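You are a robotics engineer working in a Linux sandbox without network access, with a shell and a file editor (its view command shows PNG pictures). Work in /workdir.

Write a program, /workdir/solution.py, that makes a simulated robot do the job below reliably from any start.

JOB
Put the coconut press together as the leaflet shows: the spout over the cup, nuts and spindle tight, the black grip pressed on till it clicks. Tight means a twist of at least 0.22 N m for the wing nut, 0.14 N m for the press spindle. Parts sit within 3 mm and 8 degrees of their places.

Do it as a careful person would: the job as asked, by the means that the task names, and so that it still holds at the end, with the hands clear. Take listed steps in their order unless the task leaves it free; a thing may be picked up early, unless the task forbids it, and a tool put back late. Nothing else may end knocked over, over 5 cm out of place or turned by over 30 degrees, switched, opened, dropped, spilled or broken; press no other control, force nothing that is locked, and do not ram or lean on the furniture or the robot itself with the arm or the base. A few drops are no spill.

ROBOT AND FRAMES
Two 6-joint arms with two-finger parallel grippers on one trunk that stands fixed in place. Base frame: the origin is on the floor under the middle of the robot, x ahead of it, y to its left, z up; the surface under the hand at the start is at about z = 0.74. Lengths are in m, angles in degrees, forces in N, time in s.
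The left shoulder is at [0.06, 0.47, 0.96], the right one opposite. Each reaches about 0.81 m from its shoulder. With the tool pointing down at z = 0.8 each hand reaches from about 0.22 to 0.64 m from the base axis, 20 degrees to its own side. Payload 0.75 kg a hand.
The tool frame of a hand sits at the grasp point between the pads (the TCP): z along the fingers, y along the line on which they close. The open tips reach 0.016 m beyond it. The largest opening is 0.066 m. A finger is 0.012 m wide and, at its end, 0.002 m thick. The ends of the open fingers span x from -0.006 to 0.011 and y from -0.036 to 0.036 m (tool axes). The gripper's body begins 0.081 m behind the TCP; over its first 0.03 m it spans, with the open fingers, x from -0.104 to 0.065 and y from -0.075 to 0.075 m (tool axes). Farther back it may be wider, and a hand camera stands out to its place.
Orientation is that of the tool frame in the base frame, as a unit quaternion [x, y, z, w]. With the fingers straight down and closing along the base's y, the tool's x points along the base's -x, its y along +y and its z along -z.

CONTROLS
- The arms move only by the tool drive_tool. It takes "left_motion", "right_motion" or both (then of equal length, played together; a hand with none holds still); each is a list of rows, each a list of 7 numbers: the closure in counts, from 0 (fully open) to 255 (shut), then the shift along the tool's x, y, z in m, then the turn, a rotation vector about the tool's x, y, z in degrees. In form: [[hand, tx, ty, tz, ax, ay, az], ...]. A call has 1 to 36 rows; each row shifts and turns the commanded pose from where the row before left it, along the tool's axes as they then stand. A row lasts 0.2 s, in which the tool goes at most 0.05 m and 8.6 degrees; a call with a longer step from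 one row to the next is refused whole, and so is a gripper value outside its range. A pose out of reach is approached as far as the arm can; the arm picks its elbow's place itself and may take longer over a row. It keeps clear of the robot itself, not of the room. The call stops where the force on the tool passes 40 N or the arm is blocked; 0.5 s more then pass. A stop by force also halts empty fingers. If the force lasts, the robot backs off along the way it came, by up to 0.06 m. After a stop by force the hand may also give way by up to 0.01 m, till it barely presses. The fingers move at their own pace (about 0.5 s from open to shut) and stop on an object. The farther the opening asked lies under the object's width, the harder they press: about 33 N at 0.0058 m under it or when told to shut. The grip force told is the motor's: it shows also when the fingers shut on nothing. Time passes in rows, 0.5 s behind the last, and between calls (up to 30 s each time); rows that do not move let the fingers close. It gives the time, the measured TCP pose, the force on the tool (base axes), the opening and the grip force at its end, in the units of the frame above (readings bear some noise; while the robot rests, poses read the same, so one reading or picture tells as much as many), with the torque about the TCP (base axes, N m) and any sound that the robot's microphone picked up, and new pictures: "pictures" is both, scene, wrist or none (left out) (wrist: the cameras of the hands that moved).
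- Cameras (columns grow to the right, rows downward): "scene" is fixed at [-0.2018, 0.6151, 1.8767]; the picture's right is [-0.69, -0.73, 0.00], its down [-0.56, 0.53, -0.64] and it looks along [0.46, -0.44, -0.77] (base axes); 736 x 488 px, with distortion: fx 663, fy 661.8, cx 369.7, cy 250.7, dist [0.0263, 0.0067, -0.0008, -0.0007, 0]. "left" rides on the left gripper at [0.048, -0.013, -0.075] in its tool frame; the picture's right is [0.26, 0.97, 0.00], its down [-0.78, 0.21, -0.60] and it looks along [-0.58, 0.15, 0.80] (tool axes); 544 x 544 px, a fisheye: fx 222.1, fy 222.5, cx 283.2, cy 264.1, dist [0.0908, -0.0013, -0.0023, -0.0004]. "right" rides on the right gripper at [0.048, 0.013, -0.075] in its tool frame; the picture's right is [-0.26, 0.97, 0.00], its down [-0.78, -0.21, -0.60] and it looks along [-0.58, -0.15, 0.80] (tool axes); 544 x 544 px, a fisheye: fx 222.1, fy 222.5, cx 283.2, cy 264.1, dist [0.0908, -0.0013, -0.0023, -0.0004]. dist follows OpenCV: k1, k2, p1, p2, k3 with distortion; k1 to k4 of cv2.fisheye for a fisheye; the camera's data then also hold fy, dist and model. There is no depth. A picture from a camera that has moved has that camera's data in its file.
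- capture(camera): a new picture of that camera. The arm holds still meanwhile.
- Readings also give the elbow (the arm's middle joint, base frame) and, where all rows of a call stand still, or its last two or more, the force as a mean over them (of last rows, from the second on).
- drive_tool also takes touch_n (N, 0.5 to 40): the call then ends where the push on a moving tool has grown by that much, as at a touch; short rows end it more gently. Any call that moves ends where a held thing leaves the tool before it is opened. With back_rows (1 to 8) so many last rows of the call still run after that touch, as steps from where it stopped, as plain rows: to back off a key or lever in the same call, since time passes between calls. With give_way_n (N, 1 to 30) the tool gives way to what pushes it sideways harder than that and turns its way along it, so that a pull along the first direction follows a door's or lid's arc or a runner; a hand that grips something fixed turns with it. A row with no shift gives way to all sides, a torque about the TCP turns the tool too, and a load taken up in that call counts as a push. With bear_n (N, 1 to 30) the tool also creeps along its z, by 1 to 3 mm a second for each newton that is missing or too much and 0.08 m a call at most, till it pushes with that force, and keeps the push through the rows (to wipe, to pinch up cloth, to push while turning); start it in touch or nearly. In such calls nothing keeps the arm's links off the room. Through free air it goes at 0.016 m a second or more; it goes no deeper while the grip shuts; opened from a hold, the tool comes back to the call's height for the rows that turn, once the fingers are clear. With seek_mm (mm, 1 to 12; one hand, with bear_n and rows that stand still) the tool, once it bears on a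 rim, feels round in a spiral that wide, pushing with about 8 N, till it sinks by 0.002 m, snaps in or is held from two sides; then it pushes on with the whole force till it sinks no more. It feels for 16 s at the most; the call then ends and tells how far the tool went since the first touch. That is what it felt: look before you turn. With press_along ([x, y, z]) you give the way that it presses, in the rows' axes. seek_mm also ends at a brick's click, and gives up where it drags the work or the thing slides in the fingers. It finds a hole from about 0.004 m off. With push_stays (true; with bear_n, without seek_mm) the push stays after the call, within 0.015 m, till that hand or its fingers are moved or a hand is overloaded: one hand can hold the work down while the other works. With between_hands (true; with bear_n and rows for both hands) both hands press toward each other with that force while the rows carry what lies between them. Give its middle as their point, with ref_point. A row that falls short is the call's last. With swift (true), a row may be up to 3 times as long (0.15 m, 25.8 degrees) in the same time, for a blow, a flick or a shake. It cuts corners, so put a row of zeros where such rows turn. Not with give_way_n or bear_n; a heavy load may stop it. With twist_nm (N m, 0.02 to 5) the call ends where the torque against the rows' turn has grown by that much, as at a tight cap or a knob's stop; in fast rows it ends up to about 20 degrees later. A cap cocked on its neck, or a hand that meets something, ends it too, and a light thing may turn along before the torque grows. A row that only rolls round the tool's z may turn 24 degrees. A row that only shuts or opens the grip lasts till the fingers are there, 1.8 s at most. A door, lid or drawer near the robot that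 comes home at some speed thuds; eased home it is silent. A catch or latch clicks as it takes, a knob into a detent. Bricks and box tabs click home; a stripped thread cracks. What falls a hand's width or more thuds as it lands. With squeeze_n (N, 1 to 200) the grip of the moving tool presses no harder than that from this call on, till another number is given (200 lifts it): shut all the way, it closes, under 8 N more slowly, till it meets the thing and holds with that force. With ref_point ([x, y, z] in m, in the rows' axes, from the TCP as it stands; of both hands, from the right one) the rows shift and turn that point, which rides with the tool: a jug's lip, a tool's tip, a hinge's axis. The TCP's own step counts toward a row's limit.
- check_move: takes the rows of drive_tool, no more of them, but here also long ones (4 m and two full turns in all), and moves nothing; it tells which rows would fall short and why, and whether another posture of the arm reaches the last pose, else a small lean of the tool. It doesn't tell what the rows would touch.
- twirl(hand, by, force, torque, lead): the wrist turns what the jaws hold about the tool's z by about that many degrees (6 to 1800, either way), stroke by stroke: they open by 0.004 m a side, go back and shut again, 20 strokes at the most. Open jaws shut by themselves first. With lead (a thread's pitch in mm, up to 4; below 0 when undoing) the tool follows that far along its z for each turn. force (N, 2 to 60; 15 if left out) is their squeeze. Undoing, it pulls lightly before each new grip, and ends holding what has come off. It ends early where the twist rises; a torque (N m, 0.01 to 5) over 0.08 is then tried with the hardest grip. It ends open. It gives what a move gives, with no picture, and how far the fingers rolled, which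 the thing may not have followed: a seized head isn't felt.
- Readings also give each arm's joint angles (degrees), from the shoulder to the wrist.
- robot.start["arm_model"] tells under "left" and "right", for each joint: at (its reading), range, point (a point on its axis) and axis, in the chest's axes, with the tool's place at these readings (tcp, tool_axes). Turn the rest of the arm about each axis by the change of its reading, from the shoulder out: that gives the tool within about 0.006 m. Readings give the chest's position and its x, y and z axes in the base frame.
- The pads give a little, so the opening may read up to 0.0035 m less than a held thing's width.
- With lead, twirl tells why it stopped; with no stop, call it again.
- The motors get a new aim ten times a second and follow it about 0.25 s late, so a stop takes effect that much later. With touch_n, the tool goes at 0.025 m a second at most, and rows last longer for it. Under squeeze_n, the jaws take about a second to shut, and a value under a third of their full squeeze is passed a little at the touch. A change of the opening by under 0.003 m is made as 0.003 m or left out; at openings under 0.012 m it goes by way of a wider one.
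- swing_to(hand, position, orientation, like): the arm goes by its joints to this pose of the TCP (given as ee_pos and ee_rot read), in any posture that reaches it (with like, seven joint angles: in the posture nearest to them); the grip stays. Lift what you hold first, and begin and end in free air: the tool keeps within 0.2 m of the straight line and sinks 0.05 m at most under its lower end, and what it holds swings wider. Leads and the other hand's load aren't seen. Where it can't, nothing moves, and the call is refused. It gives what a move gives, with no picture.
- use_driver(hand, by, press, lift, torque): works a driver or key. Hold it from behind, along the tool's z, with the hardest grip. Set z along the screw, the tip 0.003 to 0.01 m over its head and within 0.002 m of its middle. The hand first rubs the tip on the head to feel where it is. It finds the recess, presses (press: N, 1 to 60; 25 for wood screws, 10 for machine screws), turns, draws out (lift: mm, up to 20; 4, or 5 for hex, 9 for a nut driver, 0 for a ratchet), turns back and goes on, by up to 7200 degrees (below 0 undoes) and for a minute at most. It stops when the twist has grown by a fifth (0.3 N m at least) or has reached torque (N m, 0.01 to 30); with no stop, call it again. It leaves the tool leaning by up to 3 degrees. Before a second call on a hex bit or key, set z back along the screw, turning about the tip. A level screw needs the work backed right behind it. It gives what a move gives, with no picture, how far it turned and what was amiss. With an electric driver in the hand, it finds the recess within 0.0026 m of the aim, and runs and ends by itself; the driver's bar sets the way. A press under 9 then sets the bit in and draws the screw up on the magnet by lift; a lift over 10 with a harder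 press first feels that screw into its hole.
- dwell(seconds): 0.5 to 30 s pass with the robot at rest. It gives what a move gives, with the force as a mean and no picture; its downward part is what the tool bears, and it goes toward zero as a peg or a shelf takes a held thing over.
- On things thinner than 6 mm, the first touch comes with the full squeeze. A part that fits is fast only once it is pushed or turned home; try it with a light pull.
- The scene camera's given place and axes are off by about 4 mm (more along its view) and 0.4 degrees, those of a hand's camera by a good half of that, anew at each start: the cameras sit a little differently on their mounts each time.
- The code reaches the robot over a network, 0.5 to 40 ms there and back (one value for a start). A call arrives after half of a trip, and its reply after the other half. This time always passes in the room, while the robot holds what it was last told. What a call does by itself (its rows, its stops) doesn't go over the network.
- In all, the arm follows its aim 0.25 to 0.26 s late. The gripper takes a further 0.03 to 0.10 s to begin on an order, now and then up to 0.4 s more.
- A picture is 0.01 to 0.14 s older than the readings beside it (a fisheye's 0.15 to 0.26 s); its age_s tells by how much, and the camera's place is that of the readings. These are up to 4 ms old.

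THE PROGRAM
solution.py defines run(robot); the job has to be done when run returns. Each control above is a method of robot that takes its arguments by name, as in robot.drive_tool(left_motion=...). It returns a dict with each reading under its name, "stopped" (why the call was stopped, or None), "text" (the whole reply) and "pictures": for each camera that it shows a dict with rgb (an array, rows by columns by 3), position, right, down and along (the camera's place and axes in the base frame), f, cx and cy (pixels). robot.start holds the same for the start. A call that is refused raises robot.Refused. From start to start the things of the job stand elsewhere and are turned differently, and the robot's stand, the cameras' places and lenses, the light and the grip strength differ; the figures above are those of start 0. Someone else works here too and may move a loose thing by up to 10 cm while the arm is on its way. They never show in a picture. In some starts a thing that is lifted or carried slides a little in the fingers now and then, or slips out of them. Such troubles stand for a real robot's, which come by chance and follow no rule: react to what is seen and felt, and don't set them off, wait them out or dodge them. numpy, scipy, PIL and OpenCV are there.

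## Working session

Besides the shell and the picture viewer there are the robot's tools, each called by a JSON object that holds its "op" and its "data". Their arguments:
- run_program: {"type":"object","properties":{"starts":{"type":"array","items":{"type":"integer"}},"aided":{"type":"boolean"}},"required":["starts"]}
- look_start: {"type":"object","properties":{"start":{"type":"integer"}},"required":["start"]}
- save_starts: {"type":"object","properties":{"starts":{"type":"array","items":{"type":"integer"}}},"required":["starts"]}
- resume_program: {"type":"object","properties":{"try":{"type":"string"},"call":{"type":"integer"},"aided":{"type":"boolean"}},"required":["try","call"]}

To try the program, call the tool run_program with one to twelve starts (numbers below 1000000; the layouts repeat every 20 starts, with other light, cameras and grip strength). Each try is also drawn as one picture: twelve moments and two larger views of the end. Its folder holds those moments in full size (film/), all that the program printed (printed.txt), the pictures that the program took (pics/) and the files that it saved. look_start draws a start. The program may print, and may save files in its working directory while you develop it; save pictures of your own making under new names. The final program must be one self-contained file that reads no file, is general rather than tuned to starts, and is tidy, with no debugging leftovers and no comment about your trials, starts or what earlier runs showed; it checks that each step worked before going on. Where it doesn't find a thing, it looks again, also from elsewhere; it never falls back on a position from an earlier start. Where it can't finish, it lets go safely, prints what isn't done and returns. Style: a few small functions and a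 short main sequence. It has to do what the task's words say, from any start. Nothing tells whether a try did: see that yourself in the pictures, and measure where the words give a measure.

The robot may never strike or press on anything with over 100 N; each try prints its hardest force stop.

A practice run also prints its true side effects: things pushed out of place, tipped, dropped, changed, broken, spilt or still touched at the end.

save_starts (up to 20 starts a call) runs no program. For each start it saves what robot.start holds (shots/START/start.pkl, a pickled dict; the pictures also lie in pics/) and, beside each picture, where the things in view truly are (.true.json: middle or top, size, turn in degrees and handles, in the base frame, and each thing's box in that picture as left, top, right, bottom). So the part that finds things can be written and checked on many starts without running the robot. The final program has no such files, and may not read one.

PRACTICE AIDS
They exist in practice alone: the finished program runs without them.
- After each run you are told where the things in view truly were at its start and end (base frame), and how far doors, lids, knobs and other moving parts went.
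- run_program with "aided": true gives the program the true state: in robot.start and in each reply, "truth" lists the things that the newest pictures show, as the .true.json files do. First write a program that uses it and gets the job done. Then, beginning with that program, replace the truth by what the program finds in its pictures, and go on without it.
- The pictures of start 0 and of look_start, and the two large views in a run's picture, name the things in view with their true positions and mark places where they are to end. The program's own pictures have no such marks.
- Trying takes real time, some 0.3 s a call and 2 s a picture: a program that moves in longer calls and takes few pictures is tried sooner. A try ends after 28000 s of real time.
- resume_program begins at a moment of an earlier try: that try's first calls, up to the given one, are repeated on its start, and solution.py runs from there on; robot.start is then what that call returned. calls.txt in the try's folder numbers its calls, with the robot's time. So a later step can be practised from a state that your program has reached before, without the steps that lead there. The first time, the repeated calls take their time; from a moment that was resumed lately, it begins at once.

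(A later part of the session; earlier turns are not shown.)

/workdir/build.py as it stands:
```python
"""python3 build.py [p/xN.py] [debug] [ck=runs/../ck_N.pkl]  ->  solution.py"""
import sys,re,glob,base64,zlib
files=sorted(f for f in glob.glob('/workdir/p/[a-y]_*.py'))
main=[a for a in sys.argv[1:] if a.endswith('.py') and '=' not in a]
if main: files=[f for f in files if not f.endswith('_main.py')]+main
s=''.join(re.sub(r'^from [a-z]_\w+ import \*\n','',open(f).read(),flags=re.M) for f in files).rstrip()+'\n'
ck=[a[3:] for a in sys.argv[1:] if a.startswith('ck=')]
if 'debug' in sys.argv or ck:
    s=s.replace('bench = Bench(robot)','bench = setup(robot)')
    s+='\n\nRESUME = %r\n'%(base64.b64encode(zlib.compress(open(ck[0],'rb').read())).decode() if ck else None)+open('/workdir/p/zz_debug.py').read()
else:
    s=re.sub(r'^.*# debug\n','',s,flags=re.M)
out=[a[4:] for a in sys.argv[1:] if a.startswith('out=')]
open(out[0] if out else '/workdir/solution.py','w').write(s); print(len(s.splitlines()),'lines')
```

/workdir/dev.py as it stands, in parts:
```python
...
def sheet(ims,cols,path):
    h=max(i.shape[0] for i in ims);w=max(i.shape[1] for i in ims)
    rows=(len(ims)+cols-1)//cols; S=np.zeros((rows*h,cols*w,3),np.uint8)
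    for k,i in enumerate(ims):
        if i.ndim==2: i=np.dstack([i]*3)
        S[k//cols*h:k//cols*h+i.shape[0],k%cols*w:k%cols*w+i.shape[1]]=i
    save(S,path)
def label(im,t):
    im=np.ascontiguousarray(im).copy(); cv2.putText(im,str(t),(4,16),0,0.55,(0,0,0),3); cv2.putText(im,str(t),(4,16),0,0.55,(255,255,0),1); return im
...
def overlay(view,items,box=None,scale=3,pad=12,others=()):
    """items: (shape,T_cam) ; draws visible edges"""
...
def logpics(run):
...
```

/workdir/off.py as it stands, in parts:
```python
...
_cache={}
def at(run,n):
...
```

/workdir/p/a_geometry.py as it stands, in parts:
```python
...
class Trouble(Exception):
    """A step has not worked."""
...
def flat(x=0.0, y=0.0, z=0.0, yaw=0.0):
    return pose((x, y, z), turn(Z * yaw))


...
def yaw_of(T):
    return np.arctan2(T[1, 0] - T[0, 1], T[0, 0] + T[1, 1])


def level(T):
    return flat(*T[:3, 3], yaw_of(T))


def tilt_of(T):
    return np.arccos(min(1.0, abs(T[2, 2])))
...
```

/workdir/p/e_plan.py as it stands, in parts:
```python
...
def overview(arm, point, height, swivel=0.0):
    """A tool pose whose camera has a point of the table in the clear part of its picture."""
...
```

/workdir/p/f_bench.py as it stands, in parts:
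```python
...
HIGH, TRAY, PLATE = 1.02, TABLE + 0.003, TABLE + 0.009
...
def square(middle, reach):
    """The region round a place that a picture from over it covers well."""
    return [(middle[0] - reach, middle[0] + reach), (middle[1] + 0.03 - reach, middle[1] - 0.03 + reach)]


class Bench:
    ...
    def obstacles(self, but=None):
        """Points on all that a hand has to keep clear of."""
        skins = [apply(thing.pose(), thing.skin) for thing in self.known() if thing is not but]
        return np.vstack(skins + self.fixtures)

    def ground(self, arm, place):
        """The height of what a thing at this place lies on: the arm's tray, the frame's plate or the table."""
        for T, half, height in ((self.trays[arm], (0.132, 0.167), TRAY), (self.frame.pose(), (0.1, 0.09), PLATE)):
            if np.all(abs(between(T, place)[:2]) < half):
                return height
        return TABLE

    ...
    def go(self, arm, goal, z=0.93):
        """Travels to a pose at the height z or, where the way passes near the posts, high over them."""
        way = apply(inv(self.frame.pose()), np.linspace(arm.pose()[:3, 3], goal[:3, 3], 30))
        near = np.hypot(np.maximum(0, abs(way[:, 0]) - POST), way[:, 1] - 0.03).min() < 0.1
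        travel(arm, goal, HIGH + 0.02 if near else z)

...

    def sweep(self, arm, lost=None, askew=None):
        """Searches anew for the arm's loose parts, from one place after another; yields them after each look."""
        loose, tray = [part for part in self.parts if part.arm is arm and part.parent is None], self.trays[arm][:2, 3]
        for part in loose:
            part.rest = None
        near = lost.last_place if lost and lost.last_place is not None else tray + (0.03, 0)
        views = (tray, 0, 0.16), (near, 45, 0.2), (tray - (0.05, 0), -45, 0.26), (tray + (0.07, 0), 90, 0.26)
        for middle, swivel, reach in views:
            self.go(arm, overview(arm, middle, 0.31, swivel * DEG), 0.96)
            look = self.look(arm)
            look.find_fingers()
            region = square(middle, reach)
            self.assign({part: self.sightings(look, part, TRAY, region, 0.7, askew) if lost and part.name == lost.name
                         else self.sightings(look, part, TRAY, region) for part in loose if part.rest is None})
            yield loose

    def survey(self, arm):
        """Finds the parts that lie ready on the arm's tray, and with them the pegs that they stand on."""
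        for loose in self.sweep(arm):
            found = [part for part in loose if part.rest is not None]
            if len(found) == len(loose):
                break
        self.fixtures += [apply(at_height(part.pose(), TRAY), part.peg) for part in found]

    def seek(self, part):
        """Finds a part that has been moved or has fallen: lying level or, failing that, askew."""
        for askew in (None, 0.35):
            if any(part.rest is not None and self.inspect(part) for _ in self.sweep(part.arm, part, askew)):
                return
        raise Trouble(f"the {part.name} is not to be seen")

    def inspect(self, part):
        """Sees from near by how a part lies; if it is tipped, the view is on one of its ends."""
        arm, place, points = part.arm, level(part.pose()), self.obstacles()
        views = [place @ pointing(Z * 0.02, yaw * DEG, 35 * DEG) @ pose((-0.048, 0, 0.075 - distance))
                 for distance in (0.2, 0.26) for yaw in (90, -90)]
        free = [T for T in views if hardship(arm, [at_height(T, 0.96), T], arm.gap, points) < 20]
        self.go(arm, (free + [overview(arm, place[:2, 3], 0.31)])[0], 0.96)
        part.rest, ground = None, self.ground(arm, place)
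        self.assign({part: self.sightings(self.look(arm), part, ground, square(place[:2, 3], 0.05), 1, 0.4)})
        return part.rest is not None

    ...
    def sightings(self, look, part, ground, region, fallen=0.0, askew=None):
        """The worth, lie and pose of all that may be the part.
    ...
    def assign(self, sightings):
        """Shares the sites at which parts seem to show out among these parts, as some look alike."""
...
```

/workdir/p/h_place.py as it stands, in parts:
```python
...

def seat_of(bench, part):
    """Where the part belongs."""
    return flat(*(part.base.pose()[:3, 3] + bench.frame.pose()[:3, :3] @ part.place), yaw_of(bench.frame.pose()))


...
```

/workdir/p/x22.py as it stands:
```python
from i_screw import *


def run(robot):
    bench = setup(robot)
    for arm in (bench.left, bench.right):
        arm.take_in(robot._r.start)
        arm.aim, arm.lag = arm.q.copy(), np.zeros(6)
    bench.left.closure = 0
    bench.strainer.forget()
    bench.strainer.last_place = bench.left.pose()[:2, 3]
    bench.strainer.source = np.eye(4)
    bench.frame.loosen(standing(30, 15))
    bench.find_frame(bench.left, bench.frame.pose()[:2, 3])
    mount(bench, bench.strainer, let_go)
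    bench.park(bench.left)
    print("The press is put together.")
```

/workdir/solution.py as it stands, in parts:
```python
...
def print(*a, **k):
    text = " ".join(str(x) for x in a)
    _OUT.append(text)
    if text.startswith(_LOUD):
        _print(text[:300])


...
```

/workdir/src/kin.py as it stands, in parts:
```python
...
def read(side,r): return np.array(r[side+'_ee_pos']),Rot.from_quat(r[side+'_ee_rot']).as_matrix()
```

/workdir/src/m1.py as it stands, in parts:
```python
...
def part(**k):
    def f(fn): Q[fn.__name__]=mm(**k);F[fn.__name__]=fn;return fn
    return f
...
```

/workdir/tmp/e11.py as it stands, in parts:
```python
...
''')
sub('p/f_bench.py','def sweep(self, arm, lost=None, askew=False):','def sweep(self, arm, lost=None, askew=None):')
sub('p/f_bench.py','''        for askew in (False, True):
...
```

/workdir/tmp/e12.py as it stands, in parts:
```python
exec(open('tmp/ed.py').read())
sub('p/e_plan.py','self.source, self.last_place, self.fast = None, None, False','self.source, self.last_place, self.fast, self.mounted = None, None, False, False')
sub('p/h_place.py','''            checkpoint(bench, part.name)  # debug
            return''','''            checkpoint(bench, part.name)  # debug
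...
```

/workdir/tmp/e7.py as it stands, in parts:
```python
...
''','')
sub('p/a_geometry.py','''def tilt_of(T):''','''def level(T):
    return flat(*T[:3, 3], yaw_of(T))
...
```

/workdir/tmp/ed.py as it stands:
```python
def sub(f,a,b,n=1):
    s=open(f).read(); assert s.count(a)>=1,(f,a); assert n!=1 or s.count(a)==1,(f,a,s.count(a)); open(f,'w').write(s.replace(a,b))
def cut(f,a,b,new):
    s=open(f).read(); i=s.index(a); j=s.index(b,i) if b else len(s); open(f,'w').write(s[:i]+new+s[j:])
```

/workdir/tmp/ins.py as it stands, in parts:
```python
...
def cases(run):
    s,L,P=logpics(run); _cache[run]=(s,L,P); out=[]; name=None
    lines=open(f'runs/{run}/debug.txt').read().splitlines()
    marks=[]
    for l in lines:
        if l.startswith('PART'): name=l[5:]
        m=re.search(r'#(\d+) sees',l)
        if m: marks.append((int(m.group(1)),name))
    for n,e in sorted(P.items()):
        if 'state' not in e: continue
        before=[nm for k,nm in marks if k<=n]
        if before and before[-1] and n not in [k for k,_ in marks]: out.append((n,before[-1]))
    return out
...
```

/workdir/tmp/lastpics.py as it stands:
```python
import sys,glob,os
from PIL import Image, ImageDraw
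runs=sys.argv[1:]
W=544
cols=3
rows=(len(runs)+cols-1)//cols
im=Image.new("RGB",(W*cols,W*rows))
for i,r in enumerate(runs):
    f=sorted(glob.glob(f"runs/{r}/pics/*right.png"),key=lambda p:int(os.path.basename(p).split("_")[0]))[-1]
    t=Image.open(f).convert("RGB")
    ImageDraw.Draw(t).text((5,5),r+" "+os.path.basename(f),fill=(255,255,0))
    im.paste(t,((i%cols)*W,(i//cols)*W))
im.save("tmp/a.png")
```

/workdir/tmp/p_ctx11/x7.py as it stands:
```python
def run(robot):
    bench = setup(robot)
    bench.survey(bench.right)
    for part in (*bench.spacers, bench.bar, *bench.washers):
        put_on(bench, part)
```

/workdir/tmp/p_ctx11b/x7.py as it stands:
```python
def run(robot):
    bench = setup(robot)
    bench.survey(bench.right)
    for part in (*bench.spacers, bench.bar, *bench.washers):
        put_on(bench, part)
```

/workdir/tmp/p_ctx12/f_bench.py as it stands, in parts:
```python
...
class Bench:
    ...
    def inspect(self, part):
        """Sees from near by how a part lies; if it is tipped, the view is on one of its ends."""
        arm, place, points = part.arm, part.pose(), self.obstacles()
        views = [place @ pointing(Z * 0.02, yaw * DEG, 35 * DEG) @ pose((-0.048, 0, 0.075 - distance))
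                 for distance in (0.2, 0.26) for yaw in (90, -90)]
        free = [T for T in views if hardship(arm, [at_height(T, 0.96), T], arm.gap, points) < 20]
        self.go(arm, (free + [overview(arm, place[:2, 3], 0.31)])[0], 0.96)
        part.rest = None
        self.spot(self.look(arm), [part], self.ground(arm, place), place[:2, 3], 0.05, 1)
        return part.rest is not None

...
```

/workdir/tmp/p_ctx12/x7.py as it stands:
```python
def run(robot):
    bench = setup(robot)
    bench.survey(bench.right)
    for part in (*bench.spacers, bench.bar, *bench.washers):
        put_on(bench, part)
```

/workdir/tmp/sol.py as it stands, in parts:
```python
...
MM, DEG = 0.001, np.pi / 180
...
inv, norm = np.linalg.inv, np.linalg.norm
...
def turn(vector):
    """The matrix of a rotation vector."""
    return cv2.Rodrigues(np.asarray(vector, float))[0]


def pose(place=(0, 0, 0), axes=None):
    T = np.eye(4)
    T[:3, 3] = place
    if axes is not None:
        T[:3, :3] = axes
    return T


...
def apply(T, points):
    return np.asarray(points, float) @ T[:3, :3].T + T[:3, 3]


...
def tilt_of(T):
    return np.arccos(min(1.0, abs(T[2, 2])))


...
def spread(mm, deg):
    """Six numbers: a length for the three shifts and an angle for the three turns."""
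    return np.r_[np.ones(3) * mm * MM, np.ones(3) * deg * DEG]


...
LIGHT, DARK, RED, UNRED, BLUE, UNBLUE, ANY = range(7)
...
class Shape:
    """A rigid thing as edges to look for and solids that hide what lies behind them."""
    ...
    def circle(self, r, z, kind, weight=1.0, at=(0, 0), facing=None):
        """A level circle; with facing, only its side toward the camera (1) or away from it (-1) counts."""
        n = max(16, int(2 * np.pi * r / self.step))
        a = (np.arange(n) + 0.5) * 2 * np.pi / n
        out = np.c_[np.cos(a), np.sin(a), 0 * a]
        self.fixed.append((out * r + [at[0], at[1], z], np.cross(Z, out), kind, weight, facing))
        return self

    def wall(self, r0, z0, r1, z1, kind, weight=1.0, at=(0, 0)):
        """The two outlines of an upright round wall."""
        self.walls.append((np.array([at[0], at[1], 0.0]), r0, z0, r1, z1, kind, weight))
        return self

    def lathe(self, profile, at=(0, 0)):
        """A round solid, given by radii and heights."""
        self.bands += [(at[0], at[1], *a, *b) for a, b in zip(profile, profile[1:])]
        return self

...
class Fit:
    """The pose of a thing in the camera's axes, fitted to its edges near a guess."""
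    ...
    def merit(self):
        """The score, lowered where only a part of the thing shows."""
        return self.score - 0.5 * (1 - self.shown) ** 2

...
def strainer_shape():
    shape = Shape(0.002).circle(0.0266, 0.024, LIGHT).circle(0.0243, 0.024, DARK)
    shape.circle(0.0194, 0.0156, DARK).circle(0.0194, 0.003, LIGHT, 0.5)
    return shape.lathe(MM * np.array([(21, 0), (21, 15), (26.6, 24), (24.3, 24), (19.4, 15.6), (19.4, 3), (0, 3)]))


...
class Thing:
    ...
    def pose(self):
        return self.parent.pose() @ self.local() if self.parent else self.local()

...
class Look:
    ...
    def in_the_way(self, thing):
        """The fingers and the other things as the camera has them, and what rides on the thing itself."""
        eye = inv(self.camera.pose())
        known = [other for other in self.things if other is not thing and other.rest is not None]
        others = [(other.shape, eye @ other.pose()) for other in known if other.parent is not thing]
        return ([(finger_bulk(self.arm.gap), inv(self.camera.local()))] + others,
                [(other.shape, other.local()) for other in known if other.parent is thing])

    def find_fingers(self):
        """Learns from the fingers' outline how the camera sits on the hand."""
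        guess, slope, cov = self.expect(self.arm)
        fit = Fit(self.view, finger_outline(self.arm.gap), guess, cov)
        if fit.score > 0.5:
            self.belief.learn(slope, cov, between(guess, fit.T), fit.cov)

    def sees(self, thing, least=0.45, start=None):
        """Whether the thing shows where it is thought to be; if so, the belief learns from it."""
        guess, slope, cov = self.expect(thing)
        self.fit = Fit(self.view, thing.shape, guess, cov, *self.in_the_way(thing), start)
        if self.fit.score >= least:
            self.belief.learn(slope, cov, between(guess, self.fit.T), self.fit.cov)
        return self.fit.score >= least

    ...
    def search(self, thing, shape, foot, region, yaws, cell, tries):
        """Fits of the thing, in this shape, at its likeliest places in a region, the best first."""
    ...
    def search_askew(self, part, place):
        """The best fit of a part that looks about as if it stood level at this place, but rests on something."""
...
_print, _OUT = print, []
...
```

```bash
cd /workdir; cat > tmp/ts.py <<'EOF'
exec(open("off.py").read())
s,L,P=logpics('051_start123'); _print(sorted(P))
def shape2():
    sh=strainer_shape()
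    sh.wall(0.021,0,0.021,0.015,ANY,0.7).wall(0.021,0.015,0.0266,0.024,ANY,0.7).circle(0.021,0,ANY,0.7,facing=1)
    return sh
def shape3():
    shape = Shape(0.002).circle(0.0266, 0.024, ANY).circle(0.0243, 0.024, DARK,0.5)
    shape.circle(0.0194, 0.0156, DARK).circle(0.0194, 0.003, LIGHT, 0.5)
    shape.wall(0.021,0,0.021,0.015,ANY,0.7).wall(0.021,0.015,0.0266,0.024,ANY,0.7).circle(0.021,0,ANY,0.7,facing=1)
    return shape.lathe(MM * np.array([(21, 0), (21, 15), (26.6, 24), (24.3, 24), (19.4, 15.6), (19.4, 3), (0, 3)]))
ims=[]
for n in sorted(P)[5:]:
    if P[n].get('side')!='left' or 'state' not in P[n]: continue
    b,look=at('051_start123',n); part=b.strainer; part.rest=None
    eye=inv(look.camera.pose()); hiding=look.in_the_way(part)
    place=pose((0.334,0.211,0.763),turn(np.array([-1,0.1,0])*33*DEG))@pose(-0.012*Z)
    out=[]
    for sh in (part.shape,shape2(),shape3()):
        f=Fit(look.view,sh,eye@place,np.diag(spread(3,6)**2),*hiding); T=inv(eye)@f.T
        out.append("%.2f %s t%.0f"%(f.merit(),(apply(T,[0,0,.012])*1e3).round(),tilt_of(T)/DEG))
    fs=look.search(part,part.shape,TRAY,square((0.334,0.203),0.05),[0.0],0.0015,6)
    _print(n,'tool tilt %.0f'%(tilt_of(look.arm.pose())/DEG),out,["%.2f"%look.search_askew(part,g.place).merit() for g in fs])
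    if f.size: ims.append(label(overlay(look.view,[(sh,f.T)],scale=380),n))
sheet(ims,4,'tmp/a.png')
EOF
python3 tmp/ts.py
```

```text
[112, 115, 117, 119, 121, 123, 127, 131, 133, 136, 140, 141]
123 tool tilt 0 ['0.36 [333. 210. 763.] t33', '0.35 [334. 210. 764.] t33', '0.41 [335. 210. 766.] t28'] ['0.35', '0.35', '0.22', '0.16', '0.21', '0.17']
127 tool tilt 35 ['0.41 [334. 212. 764.] t32', '0.38 [334. 211. 766.] t32', '0.47 [334. 212. 765.] t33'] ['0.22', '0.22', '0.22', '0.23', '0.19', '0.19']
131 tool tilt 0 ['0.47 [333. 214. 762.] t33', '0.45 [333. 214. 762.] t33', '0.51 [333. 215. 760.] t35'] ['0.36', '0.26', '0.17', '0.16', '0.19', '0.17']
133 tool tilt 1 ['0.38 [333. 209. 762.] t32', '0.38 [333. 209. 762.] t32', '0.42 [333. 209. 762.] t31'] ['0.39', '0.39', '0.19', '0.14', '0.15', '0.22']
136 tool tilt 35 ['0.41 [333. 212. 764.] t32', '0.39 [333. 211. 765.] t32', '0.47 [333. 212. 764.] t33'] ['0.21', '0.18', '0.18', '0.17', '0.19', '0.17']
140 tool tilt 7 ['0.48 [335. 210. 763.] t33', '0.47 [335. 210. 763.] t33', '0.48 [335. 210. 763.] t33'] ['-0.05', '-0.50', '-0.32', '0.48', '-0.50', '-0.50']
```

View /workdir/tmp/a.png

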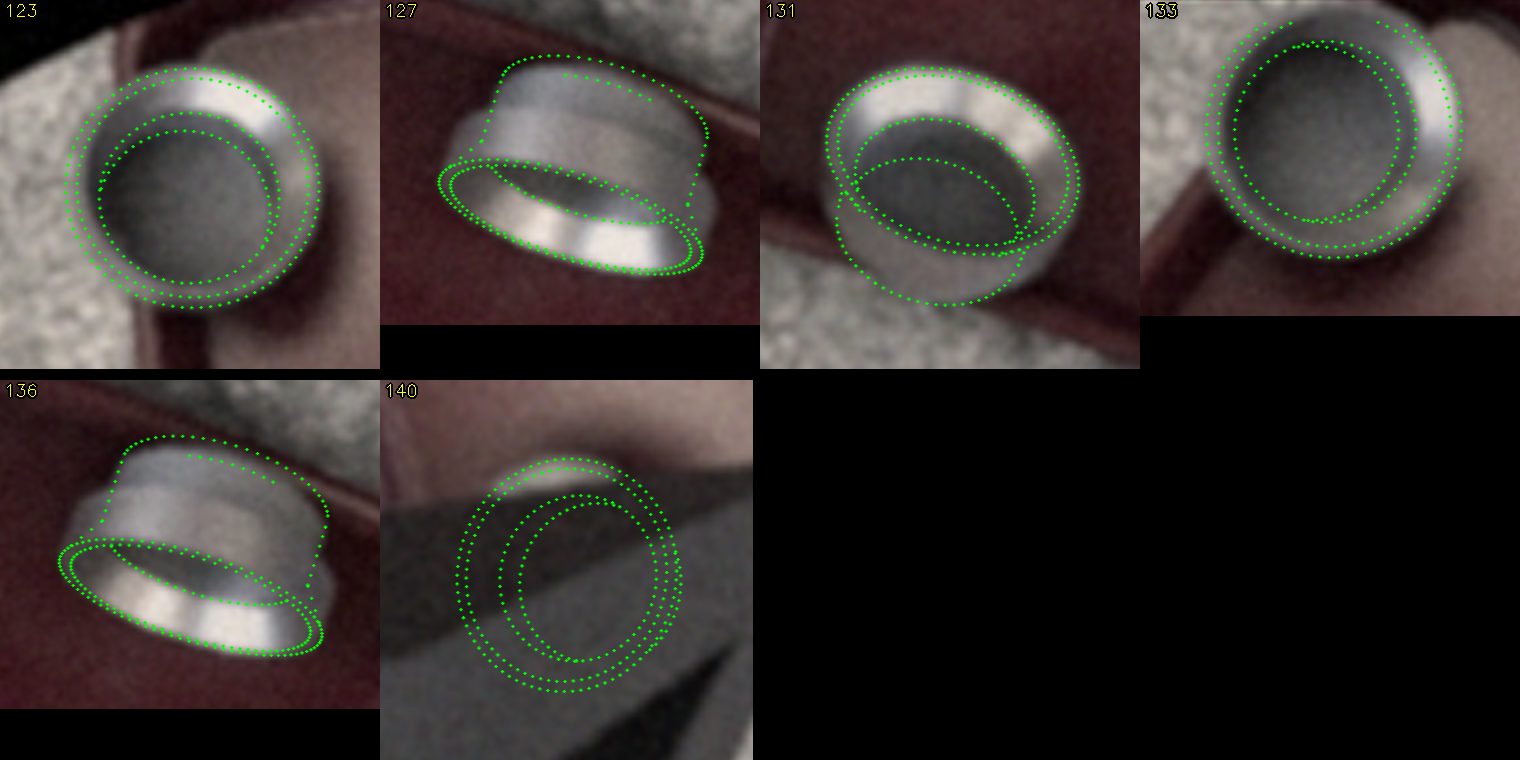

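```bash
cd /workdir; cat > tmp/e13.py <<'EOF'
exec(open('tmp/ed.py').read())
cut('p/f_bench.py','    def sweep(self','    def survey(self','''    def sweep(self, arm, lost=None, **lies):
        """Searches anew for the arm's loose parts, from one place after another; yields them after each look.

        Parts like the lost one are also looked for in the given other lies.
        """
        loose, tray = [part for part in self.parts if part.arm is arm and part.parent is None], self.trays[arm][:2, 3]
        for part in loose:
            part.rest = None
        near = lost.last_place if lost and lost.last_place is not None else tray + (0.03, 0)
        views = (tray, 0, 0.16), (near, 45, 0.2), (tray - (0.05, 0), -45, 0.26), (tray + (0.07, 0), 90, 0.26)
        for middle, swivel, reach in views:
            self.go(arm, overview(arm, middle, 0.31, swivel * DEG), 0.96)
            look, region = self.look(arm), square(middle, reach)
            look.find_fingers()
            self.assign({part: self.sightings(look, part, TRAY, region, **lies if lost and part.name == lost.name else {})
                         for part in loose if part.rest is None})
            yield loose

''')
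cut('p/f_bench.py','    def seek(self','    def inspect(self','''    def seek(self, part):
        """Finds a part that has been moved or has fallen: lying level or, failing that, askew."""
        if not (any(part.rest is not None and self.inspect(part) for _ in self.sweep(part.arm, part, fallen=0.7))
                or any(part.rest is not None and self.confirm(part) for _ in self.sweep(part.arm, part, askew=0.33))):
            raise Trouble(f"the {part.name} is not to be seen")

    def confirm(self, part):
        """Whether the part also shows from right above; if not, it is not there."""
        self.go(part.arm, overview(part.arm, part.pose()[:2, 3], 0.3), 0.96)
        if not self.look(part.arm).sees(part, 0.38):
            part.rest = None
        return part.rest is not None

''')
sub('p/f_bench.py','part.arm, level(part.pose()), self.obstacles()','part.arm, part.pose(), self.obstacles()')
sub('p/f_bench.py','''        part.rest, ground = None, self.ground(arm, place)
        self.assign({part: self.sightings(self.look(arm), part, ground, square(place[:2, 3], 0.05), 1, 0.4)})
''','''        part.rest, ground, region = None, self.ground(arm, place), square(place[:2, 3], 0.05)
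        self.assign({part: self.sightings(self.look(arm), part, ground, region, fallen=1, askew=0.4)})
''')
sub('p/f_bench.py','''            self.assign({part: self.sightings(look, part, TRAY, region, **lies if lost and part.name == lost.name else {})
                         for part in loose if part.rest is None})
''','''            self.assign({part: self.sightings(look, part, TRAY, region, **(lies if part in alike else {}))
                         for part in loose if part.rest is None})
''')
sub('p/f_bench.py','''        near = lost.last_place if''','''        alike = [part for part in loose if lost and part.name == lost.name]
        near = lost.last_place if''')
# level() is needed again only from h_place on
sub('p/a_geometry.py','''def level(T):
    return flat(*T[:3, 3], yaw_of(T))


''','')
sub('p/h_place.py','def seat_of(','''def level(T):
    return flat(*T[:3, 3], yaw_of(T))


def seat_of(''')
EOF
python3 tmp/e13.py; sed -n '/def sweep/,$p' p/f_bench.py;  python3 build.py p/x22.py ck=runs/048_start123/ck_109.pkl
```

```text
    def sweep(self, arm, lost=None, **lies):
        """Searches anew for the arm's loose parts, from one place after another; yields them after each look.

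        Parts like the lost one are also looked for in the given other lies.
        """
        loose, tray = [part for part in self.parts if part.arm is arm and part.parent is None], self.trays[arm][:2, 3]
        for part in loose:
            part.rest = None
        alike = [part for part in loose if lost and part.name == lost.name]
        near = lost.last_place if lost and lost.last_place is not None else tray + (0.03, 0)
        views = (tray, 0, 0.16), (near, 45, 0.2), (tray - (0.05, 0), -45, 0.26), (tray + (0.07, 0), 90, 0.26)
        for middle, swivel, reach in views:
            self.go(arm, overview(arm, middle, 0.31, swivel * DEG), 0.96)
            look, region = self.look(arm), square(middle, reach)
            look.find_fingers()
            self.assign({part: self.sightings(look, part, TRAY, region, **(lies if part in alike else {}))
                         for part in loose if part.rest is None})
            yield loose

    def survey(self, arm):
        """Finds the parts that lie ready on the arm's tray, and with them the pegs that they stand on."""
        for loose in self.sweep(arm):
            found = [part for part in loose if part.rest is not None]
            if len(found) == len(loose):
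                break
        self.fixtures += [apply(at_height(part.pose(), TRAY), part.peg) for part in found]

    def seek(self, part):
        """Finds a part that has been moved or has fallen: lying level or, failing that, askew."""
        if not (any(part.rest is not None and self.inspect(part) for _ in self.sweep(part.arm, part, fallen=0.7))
                or any(part.rest is not None and self.confirm(part) for _ in self.sweep(part.arm, part, askew=0.33))):
            raise Trouble(f"the {part.name} is not to be seen")

    def confirm(self, part):
        """Whether the part also shows from right above; if not, it is not there."""
        self.go(part.arm, overview(part.arm, part.pose()[:2, 3], 0.3), 0.96)
        if not self.look(part.arm).sees(part, 0.38):
            part.rest = None
        return part.rest is not None

    def inspect(self, part):
        """Sees from near by how a part lies; if it is tipped, the view is on one of its ends."""
        arm, place, points = part.arm, part.pose(), self.obstacles()
        views = [place @ pointing(Z * 0.02, yaw * DEG, 35 * DEG) @ pose((-0.048, 0, 0.075 - distance))
                 for distance in (0.2, 0.26) for yaw in (90, -90)]
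        free = [T for T in views if hardship(arm, [at_height(T, 0.96), T], arm.gap, points) < 20]
        self.go(arm, (free + [overview(arm, place[:2, 3], 0.31)])[0], 0.96)
        part.rest, ground, region = None, self.ground(arm, place), square(place[:2, 3], 0.05)
        self.assign({part: self.sightings(self.look(arm), part, ground, region, fallen=1, askew=0.4)})
        return part.rest is not None

    def is_free(self, place):
        taken = np.vstack([apply(thing.pose(), thing.skin) for thing in self.known()])
        return norm(taken[:, :2] - place[:2, 3], axis=1).min() > 0.009

    def sightings(self, look, part, ground, region, fallen=0.0, askew=None):
        """The worth, lie and pose of all that may be the part.

        fallen is what a lie other than the ready one counts, askew the merit from which a pose askew counts at all.
        """
        step = 3 * DEG if part.radius > 0.08 else 10 * DEG
        for lie in part.lies if fallen else [part.ready]:
            yaws = np.arange(0, lie.period or step, step)
            fits = look.search(part, lie.shape, ground + lie.foot, region, yaws, 0.0015, 6)
            found = [(fit, 1 if lie is part.ready else fallen) for fit in fits if fit.merit() > 0.4]
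            if askew and lie is part.ready:
                fits = [look.search_askew(part, fit.place) for fit in fits]
                found += [(fit, 0.8) for fit in fits if fit.merit() > askew]
            for fit, share in found:
                print("     spot", part.name, part.lies.index(lie), share, fit.place[:3, 3] * 1e3, "%.0f tilt %.0f  %.2f %.1f" % (yaw_of(fit.place) / DEG, tilt_of(fit.place) / DEG, fit.merit(), fit.support()), self.is_free(fit.place))  # debug
                if self.is_free(fit.place):
                    yield share * fit.support(), lie, fit.place

    def assign(self, sightings):
        """Shares the sites at which parts seem to show out among these parts, as some look alike."""
        parts, sites, best = list(sightings), [], {}
        for row, part in enumerate(parts):
            for sighting in sorted(sightings[part], key=lambda seen: -seen[0]):
                sites.append(sighting[2][:2, 3])
                best.setdefault((row, np.argmax(norm(sites - sites[-1], axis=1) < 0.02)), sighting)
        worth = np.zeros((len(parts), len(sites)))
        for index, sighting in best.items():
            worth[index] = sighting[0]
        for index in zip(*linear_sum_assignment(worth, maximize=True)):
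            if index in best and self.is_free(best[index][2]):
                _, lie, place = best[index]
                parts[index[0]].lay(lie, None, place, spread(4, 6) if tilt_of(place) > 0.1 * DEG else standing(6, 6))
2022 lines
```

{"op": "resume_program", "data": {"try": "047_start123", "call": 101, "aided": true}}

```text
start 123: the program ran to its end; ended at 313 s after 56 calls; force stops 0; side effects: none; picture: runs/052_start123/film.png
truly, at the start (base frame, m): press frame middle [0.46, 0.016, 0.842], turned -172.0 degrees; milk cup middle [0.343, 0.263, 0.764], turned -95.0 degrees; milk strainer middle [0.364, 0.376, 0.755], turned -95.0 degrees; drip pan middle [0.531, 0.362, 0.757], turned -95.0 degrees; press basket middle [0.547, 0.236, 0.778], turned -95.0 degrees; plunger middle [0.446, 0.25, 0.762], turned -95.0 degrees; post spacer middle [0.501, -0.178, 0.763], turned -89.0 degrees; post spacer middle [0.502, -0.233, 0.763], turned -89.0 degrees; cross bar middle [0.577, -0.262, 0.75], turned -89.0 degrees; thick washer middle [0.431, -0.179, 0.757], turned -89.0 degrees; thick washer middle [0.432, -0.234, 0.757], turned -89.0 degrees; wing nut middle [0.356, -0.186, 0.754], turned -89.0 degrees; wing nut middle [0.357, -0.257, 0.754], turned -89.0 degrees; press spindle middle [0.503, -0.323, 0.776], turned -89.0 degrees; star grip middle [0.408, -0.335, 0.757], turned -89.0 degrees; fittings tray middle [0.467, -0.264, 0.755], turned -89.0 degrees
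truly, at the end (base frame, m): press frame middle [0.318, -0.015, 0.842], turned -178.0 degrees; milk cup middle [0.317, 0.037, 0.773], turned -154.0 degrees; milk strainer middle [0.317, 0.036, 0.792], turned -5.0 degrees; drip pan middle [0.531, 0.362, 0.757], turned -95.0 degrees; press basket middle [0.547, 0.236, 0.778], turned -95.0 degrees; plunger middle [0.446, 0.25, 0.762], turned -95.0 degrees; post spacer middle [0.501, -0.178, 0.763], turned -89.0 degrees; post spacer middle [0.502, -0.233, 0.763], turned -89.0 degrees; cross bar middle [0.577, -0.262, 0.75], turned -89.0 degrees; thick washer middle [0.431, -0.179, 0.757], turned -89.0 degrees; thick washer middle [0.432, -0.234, 0.757], turned -89.0 degrees; wing nut middle [0.356, -0.186, 0.754], turned -89.0 degrees; wing nut middle [0.357, -0.257, 0.754], turned -89.0 degrees; press spindle middle [0.503, -0.323, 0.776], turned -89.0 degrees; star grip middle [0.408, -0.335, 0.757], turned -89.0 degrees; basket tray middle [0.454, 0.317, 0.748], turned -95.0 degrees
The press is put together.
calls 165 cpu 16
```

```bash
cd /workdir; cat > tmp/ins2.py <<'EOF'
exec(open("off.py").read())
import sys,time,re,glob
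for run in sys.argv[1:]:
  try:
    s,L,P=logpics(run); _cache[run]=(s,L,P)
    lines=open(f'runs/{run}/debug.txt').read().splitlines(); name=None; marks=[]
    for l in lines:
        if l.startswith('PART'): name=l[5:]
        m=re.search(r'#(\d+) sees',l)
        if m: marks.append((int(m.group(1)),name))
    for n,e in sorted(P.items()):
        before=[nm for k,nm in marks if k<=n]
        if 'state' not in e or not before or not before[-1] or n in [k for k,_ in marks]: continue
        name=before[-1]; b,look=at(run,n); arm=look.arm; T=arm.pose()
        cand=[p for p in b.parts if p.name==name and p.arm is arm and p.parent is None]
        if not cand or abs(tilt_of(T)-35*DEG)>2.5*DEG or T[2,3]>0.96: continue
        o=apply(T,[0.048,0,0]); place=flat(*(o+T[:3,2]*(0.766-o[2])/T[2,2])[:2],TRAY)
        part=min(cand,key=lambda p:0 if p.rest is None else norm(p.pose()[:2,3]-place[:2,3])); row=[]
        for askew in (None,0.4):
            part.rest=None
            b.assign({part:b.sightings(look,part,b.ground(arm,place),square(place[:2,3],0.05),1,askew)})
            row.append('none' if part.rest is None else 'L%d %s t%.0f'%(part.lies.index(part.lie),(part.pose()[:3,3]*1e3).round(),tilt_of(part.pose())/DEG))
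        _print(run,n,name,'same' if row[0]==row[1] else 'DIFFERENT',row if row[0]!=row[1] else row[0],flush=True); _OUT.clear()
  except Exception as ex: _print(run,'skipped',repr(ex)[:80])
EOF
R=$(grep -l "Starting over" runs/03[5-9]*/debug.txt runs/04[0-6]*/debug.txt | cut -d/ -f2); echo $R; A=$(echo "$R" | awk 'NR%2'); B=$(echo "$R" | awk 'NR%2==0'); (timeout 240 python3 tmp/ins2.py $A > tmp/o0 2>&1 &); sleep 3; timeout 240 python3 tmp/ins2.py $B > tmp/o1 2>&1; sleep 15; cat tmp/o0 tmp/o1
```

```text
035_start71 036_start71 037_start71 038_start71 039_start71 040_start74 040_start76 041_start81 041_start82 045_start118 046_start118
035_start71 314 spacer same L1 [ 543. -268.  743.] t0
035_start71 389 spacer same L1 [ 504. -370.  743.] t0
035_start71 472 cross bar same L0 [ 583. -364.  743.] t0
035_start71 539 washer same L0 [ 436. -339.  755.] t0
035_start71 593 washer same L1 [ 431. -305.  743.] t0
035_start71 624 washer same L1 [ 426. -309.  743.] t0
037_start71 721 spindle same L1 [ 461. -468.  743.] t0
037_start71 732 spindle same L1 [ 459. -469.  743.] t0
037_start71 743 spindle same L1 [ 461. -468.  743.] t0
037_start71 754 spindle same L1 [ 461. -468.  743.] t0
039_start71 699 spindle same L1 [ 454. -391.  743.] t0
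040_start76 239 plunger same L0 [488. 293. 743.] t0
041_start82 566 wing nut same L0 [ 339. -356.  743.] t0
036_start71 695 spindle same L1 [ 461. -477.  743.] t0
036_start71 713 spindle same L1 [ 458. -478.  743.] t0
036_start71 731 spindle same L1 [ 460. -477.  743.] t0
036_start71 749 spindle same L1 [ 460. -477.  743.] t0
038_start71 700 spindle same L1 [ 420. -385.  743.] t0
038_start71 827 spindle same none
038_start71 843 spindle same L1 [375. 123. 740.] t0
040_start74 201 plunger same L0 [422. 204. 743.] t0
041_start81 154 drip pan same L0 [514. 298. 743.] t0
```

```bash
cd /workdir; python3 build.py; python3 tmp/lint.py solution.py; awk 'length>120' solution.py | wc -l; grep -n -i -E "debug|trial |start [0-9]|truth|open\(|pickle|checkpoint|report\(" solution.py; python3 -c "
import ast;ast.parse(open('solution.py').read());import solution;print('imports')"; cp solution.py tmp/final_v3.py; rm -rf tmp/p_v3; cp -r p tmp/p_v3; diff tmp/final_v2.py solution.py | grep -c '^[<>]'
```

```text
1884 lines
unused var likely_places layer
unused var likely_places layer
unused name BLUE
over120 0 over130 0 max 120
['            print(f"Starting over: {trouble}")', '            print(f"The {arm.side} hand is not parked: {trouble}")', '        print("The press is put together.")', '        print(f"Stopped: {trouble}. Not mounted: {\', \'.join(part.name for part in bench.parts if not part.mounted)}.")']
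0
438:    colour = view.at(view.layers, view.pixels(np.array([apply(T @ trial, shape.spout[2:]) for trial in trials])))
imports
111
```

{"op": "run_program", "data": {"starts": [126,127,128,129,130]}}

```text
start 126: the program ran to its end; ended at 1689 s after 897 calls; force stops 0; side effects: none; picture: runs/053_start126/film.png
truly, at the start (base frame, m): press frame middle [0.441, -0.081, 0.842], turned 140.0 degrees; milk cup middle [0.357, 0.148, 0.764], turned -84.0 degrees; milk strainer middle [0.355, 0.264, 0.755], turned -84.0 degrees; drip pan middle [0.521, 0.284, 0.757], turned -84.0 degrees; press basket middle [0.562, 0.164, 0.778], turned -84.0 degrees; plunger middle [0.46, 0.157, 0.762], turned -84.0 degrees; post spacer middle [0.487, -0.285, 0.763], turned -89.0 degrees; post spacer middle [0.489, -0.34, 0.763], turned -89.0 degrees; cross bar middle [0.564, -0.368, 0.75], turned -89.0 degrees; thick washer middle [0.417, -0.286, 0.757], turned -89.0 degrees; thick washer middle [0.419, -0.341, 0.757], turned -89.0 degrees; wing nut middle [0.343, -0.293, 0.754], turned -89.0 degrees; wing nut middle [0.344, -0.365, 0.754], turned -89.0 degrees; press spindle middle [0.49, -0.43, 0.776], turned -89.0 degrees; star grip middle [0.396, -0.442, 0.757], turned -89.0 degrees; basket tray middle [0.455, 0.224, 0.748], turned -84.0 degrees
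truly, at the end (base frame, m): press frame middle [0.343, -0.047, 0.842], turned 175.0 degrees; milk strainer middle [0.348, 0.006, 0.792], turned -40.0 degrees; drip pan middle [0.342, -0.065, 0.819], turned 175.0 degrees; press basket middle [0.341, -0.077, 0.85], turned -165.0 degrees; plunger middle [0.341, -0.077, 0.882], turned 107.0 degrees; post spacer middle [0.415, -0.083, 0.895], turned 147.0 degrees; post spacer middle [0.266, -0.071, 0.895], turned -35.0 degrees; cross bar middle [0.34, -0.076, 0.922], turned 175.0 degrees; thick washer middle [0.266, -0.071, 0.931], turned -154.0 degrees; thick washer middle [0.415, -0.083, 0.931], turned -153.0 degrees; wing nut middle [0.266, -0.071, 0.944], turned -62.0 degrees; wing nut middle [0.416, -0.083, 0.944], turned -84.0 degrees; fittings tray middle [0.451, -0.371, 0.755], turned -89.0 degrees; basket tray middle [0.455, 0.224, 0.748], turned -84.0 degrees
The press is put together.

start 127: the program ran to its end; ended at 1868 s after 978 calls; force stops 0; side effects: none; picture: runs/053_start127/film.png
truly, at the start (base frame, m): press frame middle [0.459, -0.091, 0.842], turned -6.0 degrees; milk cup middle [0.319, 0.206, 0.764], turned -94.0 degrees; milk strainer middle [0.336, 0.32, 0.755], turned -94.0 degrees; drip pan middle [0.503, 0.312, 0.757], turned -94.0 degrees; press basket middle [0.523, 0.186, 0.778], turned -94.0 degrees; plunger middle [0.421, 0.196, 0.762], turned -94.0 degrees; post spacer middle [0.489, -0.299, 0.763], turned -85.0 degrees; post spacer middle [0.494, -0.354, 0.763], turned -85.0 degrees; cross bar middle [0.572, -0.377, 0.75], turned -85.0 degrees; thick washer middle [0.42, -0.305, 0.757], turned -85.0 degrees; thick washer middle [0.424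, -0.36, 0.757], turned -85.0 degrees; wing nut middle [0.345, -0.317, 0.754], turned -85.0 degrees; wing nut middle [0.352, -0.388, 0.754], turned -85.0 degrees; press spindle middle [0.502, -0.444, 0.776], turned -85.0 degrees; star grip middle [0.408, -0.462, 0.757], turned -85.0 degrees; fittings tray middle [0.462, -0.387, 0.755], turned -85.0 degrees
truly, at the end (base frame, m): press frame middle [0.344, -0.019, 0.842], turned 152.0 degrees; milk strainer middle [0.369, 0.027, 0.792], turned -91.0 degrees; drip pan middle [0.336, -0.034, 0.819], turned 152.0 degrees; press basket middle [0.331, -0.046, 0.85], turned 135.0 degrees; plunger middle [0.33, -0.047, 0.882], turned 43.0 degrees; post spacer middle [0.396, -0.081, 0.895], turned -98.0 degrees; post spacer middle [0.264, -0.011, 0.895], turned -54.0 degrees; cross bar middle [0.33, -0.044, 0.922], turned 152.0 degrees; thick washer middle [0.264, -0.01, 0.931], turned -9.0 degrees; thick washer middle [0.396, -0.081, 0.931], turned -160.0 degrees; wing nut middle [0.397, -0.08, 0.944], turned 110.0 degrees; wing nut middle [0.264, -0.01, 0.944], turned -38.0 degrees; press spindle middle [0.33, -0.044, 0.934], turned 7.0 degrees; star grip middle [0.33, -0.044, 0.968], turned -28.0 degrees; fittings tray middle [0.461, -0.387, 0.755], turned -85.0 degrees; basket tray middle [0.427, 0.264, 0.748], turned -94.0 degrees
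Starting over: the wing nut is no longer where it was
The press is put together.

start 128: the program ran to its end; ended at 1941 s after 1043 calls; force stops 0; side effects: none; picture: runs/053_start128/film.png
truly, at the start (base frame, m): press frame middle [0.475, -0.111, 0.842], turned -17.0 degrees; milk cup middle [0.359, 0.11, 0.764], turned -82.0 degrees; milk strainer middle [0.354, 0.225, 0.755], turned -82.0 degrees; drip pan middle [0.519, 0.25, 0.757], turned -82.0 degrees; press basket middle [0.563, 0.13, 0.778], turned -82.0 degrees; plunger middle [0.461, 0.121, 0.762], turned -82.0 degrees; post spacer middle [0.504, -0.302, 0.763], turned -91.0 degrees; post spacer middle [0.504, -0.357, 0.763], turned -91.0 degrees; cross bar middle [0.578, -0.388, 0.75], turned -91.0 degrees; thick washer middle [0.434, -0.301, 0.757], turned -91.0 degrees; thick washer middle [0.434, -0.356, 0.757], turned -91.0 degrees; wing nut middle [0.359, -0.305, 0.754], turned -91.0 degrees; wing nut middle [0.358, -0.377, 0.754], turned -91.0 degrees; press spindle middle [0.502, -0.447, 0.776], turned -91.0 degrees; star grip middle [0.407, -0.456, 0.757], turned -91.0 degrees; basket tray middle [0.454, 0.188, 0.748], turned -82.0 degrees
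truly, at the end (base frame, m): press frame middle [0.318, -0.059, 0.842], turned -177.0 degrees; milk strainer middle [0.314, -0.006, 0.792], turned -34.0 degrees; drip pan middle [0.319, -0.077, 0.819], turned -177.0 degrees; press basket middle [0.32, -0.09, 0.85], turned -139.0 degrees; plunger middle [0.32, -0.091, 0.882], turned 131.0 degrees; post spacer middle [0.394, -0.085, 0.895], turned -57.0 degrees; post spacer middle [0.245, -0.094, 0.895], turned -103.0 degrees; cross bar middle [0.319, -0.088, 0.922], turned -177.0 degrees; thick washer middle [0.246, -0.093, 0.931], turned -148.0 degrees; thick washer middle [0.394, -0.084, 0.931], turned -148.0 degrees; wing nut middle [0.245, -0.094, 0.944], turned -54.0 degrees; wing nut middle [0.395, -0.085, 0.944], turned -65.0 degrees; press spindle middle [0.319, -0.088, 0.934], turned -42.0 degrees; fittings tray middle [0.467, -0.387, 0.755], turned -91.0 degrees; basket tray middle [0.455, 0.188, 0.748], turned -82.0 degrees
The press is put together.

start 129: the program ran to its end; ended at 1847 s after 991 calls; force stops 0; side effects: none; picture: runs/053_start129/film.png
truly, at the start (base frame, m): press frame middle [0.527, 0.025, 0.842], turned -103.0 degrees; milk cup middle [0.326, 0.244, 0.764], turned -93.0 degrees; milk strainer middle [0.342, 0.358, 0.755], turned -93.0 degrees; drip pan middle [0.509, 0.351, 0.757], turned -93.0 degrees; press basket middle [0.53, 0.225, 0.778], turned -93.0 degrees; plunger middle [0.429, 0.235, 0.762], turned -93.0 degrees; post spacer middle [0.494, -0.174, 0.763], turned -85.0 degrees; post spacer middle [0.499, -0.228, 0.763], turned -85.0 degrees; cross bar middle [0.576, -0.252, 0.75], turned -85.0 degrees; thick washer middle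 [0.425, -0.18, 0.757], turned -85.0 degrees; thick washer middle [0.429, -0.234, 0.757], turned -85.0 degrees; wing nut middle [0.35, -0.191, 0.754], turned -85.0 degrees; wing nut middle [0.357, -0.263, 0.754], turned -85.0 degrees; press spindle middle [0.507, -0.318, 0.776], turned -85.0 degrees; star grip middle [0.413, -0.336, 0.757], turned -85.0 degrees; basket tray middle [0.434, 0.303, 0.748], turned -93.0 degrees
truly, at the end (base frame, m): press frame middle [0.336, -0.018, 0.842], turned 174.0 degrees; milk strainer middle [0.343, 0.035, 0.792], turned -84.0 degrees; drip pan middle [0.335, -0.035, 0.819], turned 174.0 degrees; press basket middle [0.333, -0.048, 0.85], turned 157.0 degrees; plunger middle [0.334, -0.049, 0.882], turned 21.0 degrees; post spacer middle [0.407, -0.056, 0.895], turned -76.0 degrees; post spacer middle [0.259, -0.04, 0.895], turned -46.0 degrees; cross bar middle [0.332, -0.047, 0.922], turned 174.0 degrees; thick washer middle [0.408, -0.056, 0.931], turned 28.0 degrees; thick washer middle [0.258, -0.039, 0.931], turned -151.0 degrees; wing nut middle [0.258, -0.039, 0.944], turned 118.0 degrees; wing nut middle [0.408, -0.056, 0.944], turned -77.0 degrees; basket tray middle [0.434, 0.303, 0.748], turned -93.0 degrees; fittings tray middle [0.464, -0.262, 0.755], turned -85.0 degrees; blue kerchief middle [0.487, -0.661, 0.76], its own corners [[0.488, -0.561, 0.74], [0.469, -0.646, 0.743], [0.529, -0.82, 0.741], [0.469, -0.577, 0.764]], 14% lying open
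The press is put together.

start 130: the program ran to its end; ended at 1815 s after 988 calls; force stops 0; side effects: none; picture: runs/053_start130/film.png
truly, at the start (base frame, m): press frame middle [0.452, 0.031, 0.842], turned 159.0 degrees; milk cup middle [0.34, 0.322, 0.764], turned -101.0 degrees; milk strainer middle [0.371, 0.433, 0.755], turned -101.0 degrees; drip pan middle [0.536, 0.403, 0.757], turned -101.0 degrees; press basket middle [0.54, 0.276, 0.778], turned -101.0 degrees; plunger middle [0.44, 0.299, 0.762], turned -101.0 degrees; post spacer middle [0.494, -0.221, 0.763], turned -89.0 degrees; post spacer middle [0.495, -0.276, 0.763], turned -89.0 degrees; cross bar middle [0.57, -0.306, 0.75], turned -89.0 degrees; thick washer middle [0.424, -0.222, 0.757], turned -89.0 degrees; thick washer middle [0.425, -0.277, 0.757], turned -89.0 degrees; wing nut middle [0.349, -0.228, 0.754], turned -90.0 degrees; wing nut middle [0.35, -0.3, 0.754], turned -89.0 degrees; press spindle middle [0.495, -0.366, 0.776], turned -89.0 degrees; star grip middle [0.401, -0.377, 0.757], turned -89.0 degrees; fittings tray middle [0.46, -0.307, 0.755], turned -89.0 degrees
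truly, at the end (base frame, m): press frame middle [0.352, -0.033, 0.842], turned 157.0 degrees; milk strainer middle [0.373, 0.016, 0.792], turned -108.0 degrees; drip pan middle [0.345, -0.048, 0.819], turned 157.0 degrees; press basket middle [0.341, -0.06, 0.85], turned 116.0 degrees; plunger middle [0.34, -0.061, 0.882], turned 12.0 degrees; post spacer middle [0.411, -0.089, 0.895], turned -22.0 degrees; post spacer middle [0.271, -0.031, 0.895], turned -121.0 degrees; cross bar middle [0.34, -0.06, 0.922], turned 157.0 degrees; thick washer middle [0.41, -0.089, 0.931], turned -160.0 degrees; thick washer middle [0.272, -0.032, 0.931], turned -172.0 degrees; wing nut middle [0.271, -0.032, 0.944], turned -50.0 degrees; wing nut middle [0.41, -0.089, 0.944], turned -79.0 degrees; press spindle middle [0.34, -0.06, 0.934], turned -33.0 degrees; star grip middle [0.34, -0.06, 0.968], turned -37.0 degrees; basket tray middle [0.455, 0.366, 0.748], turned -101.0 degrees; fittings tray middle [0.459, -0.308, 0.755], turned -89.0 degrees
The press is put together.
```

```bash
cd /workdir; python3 tmp/lastpics.py 053_start126 053_start128 053_start129
```

```text
(no output)
```

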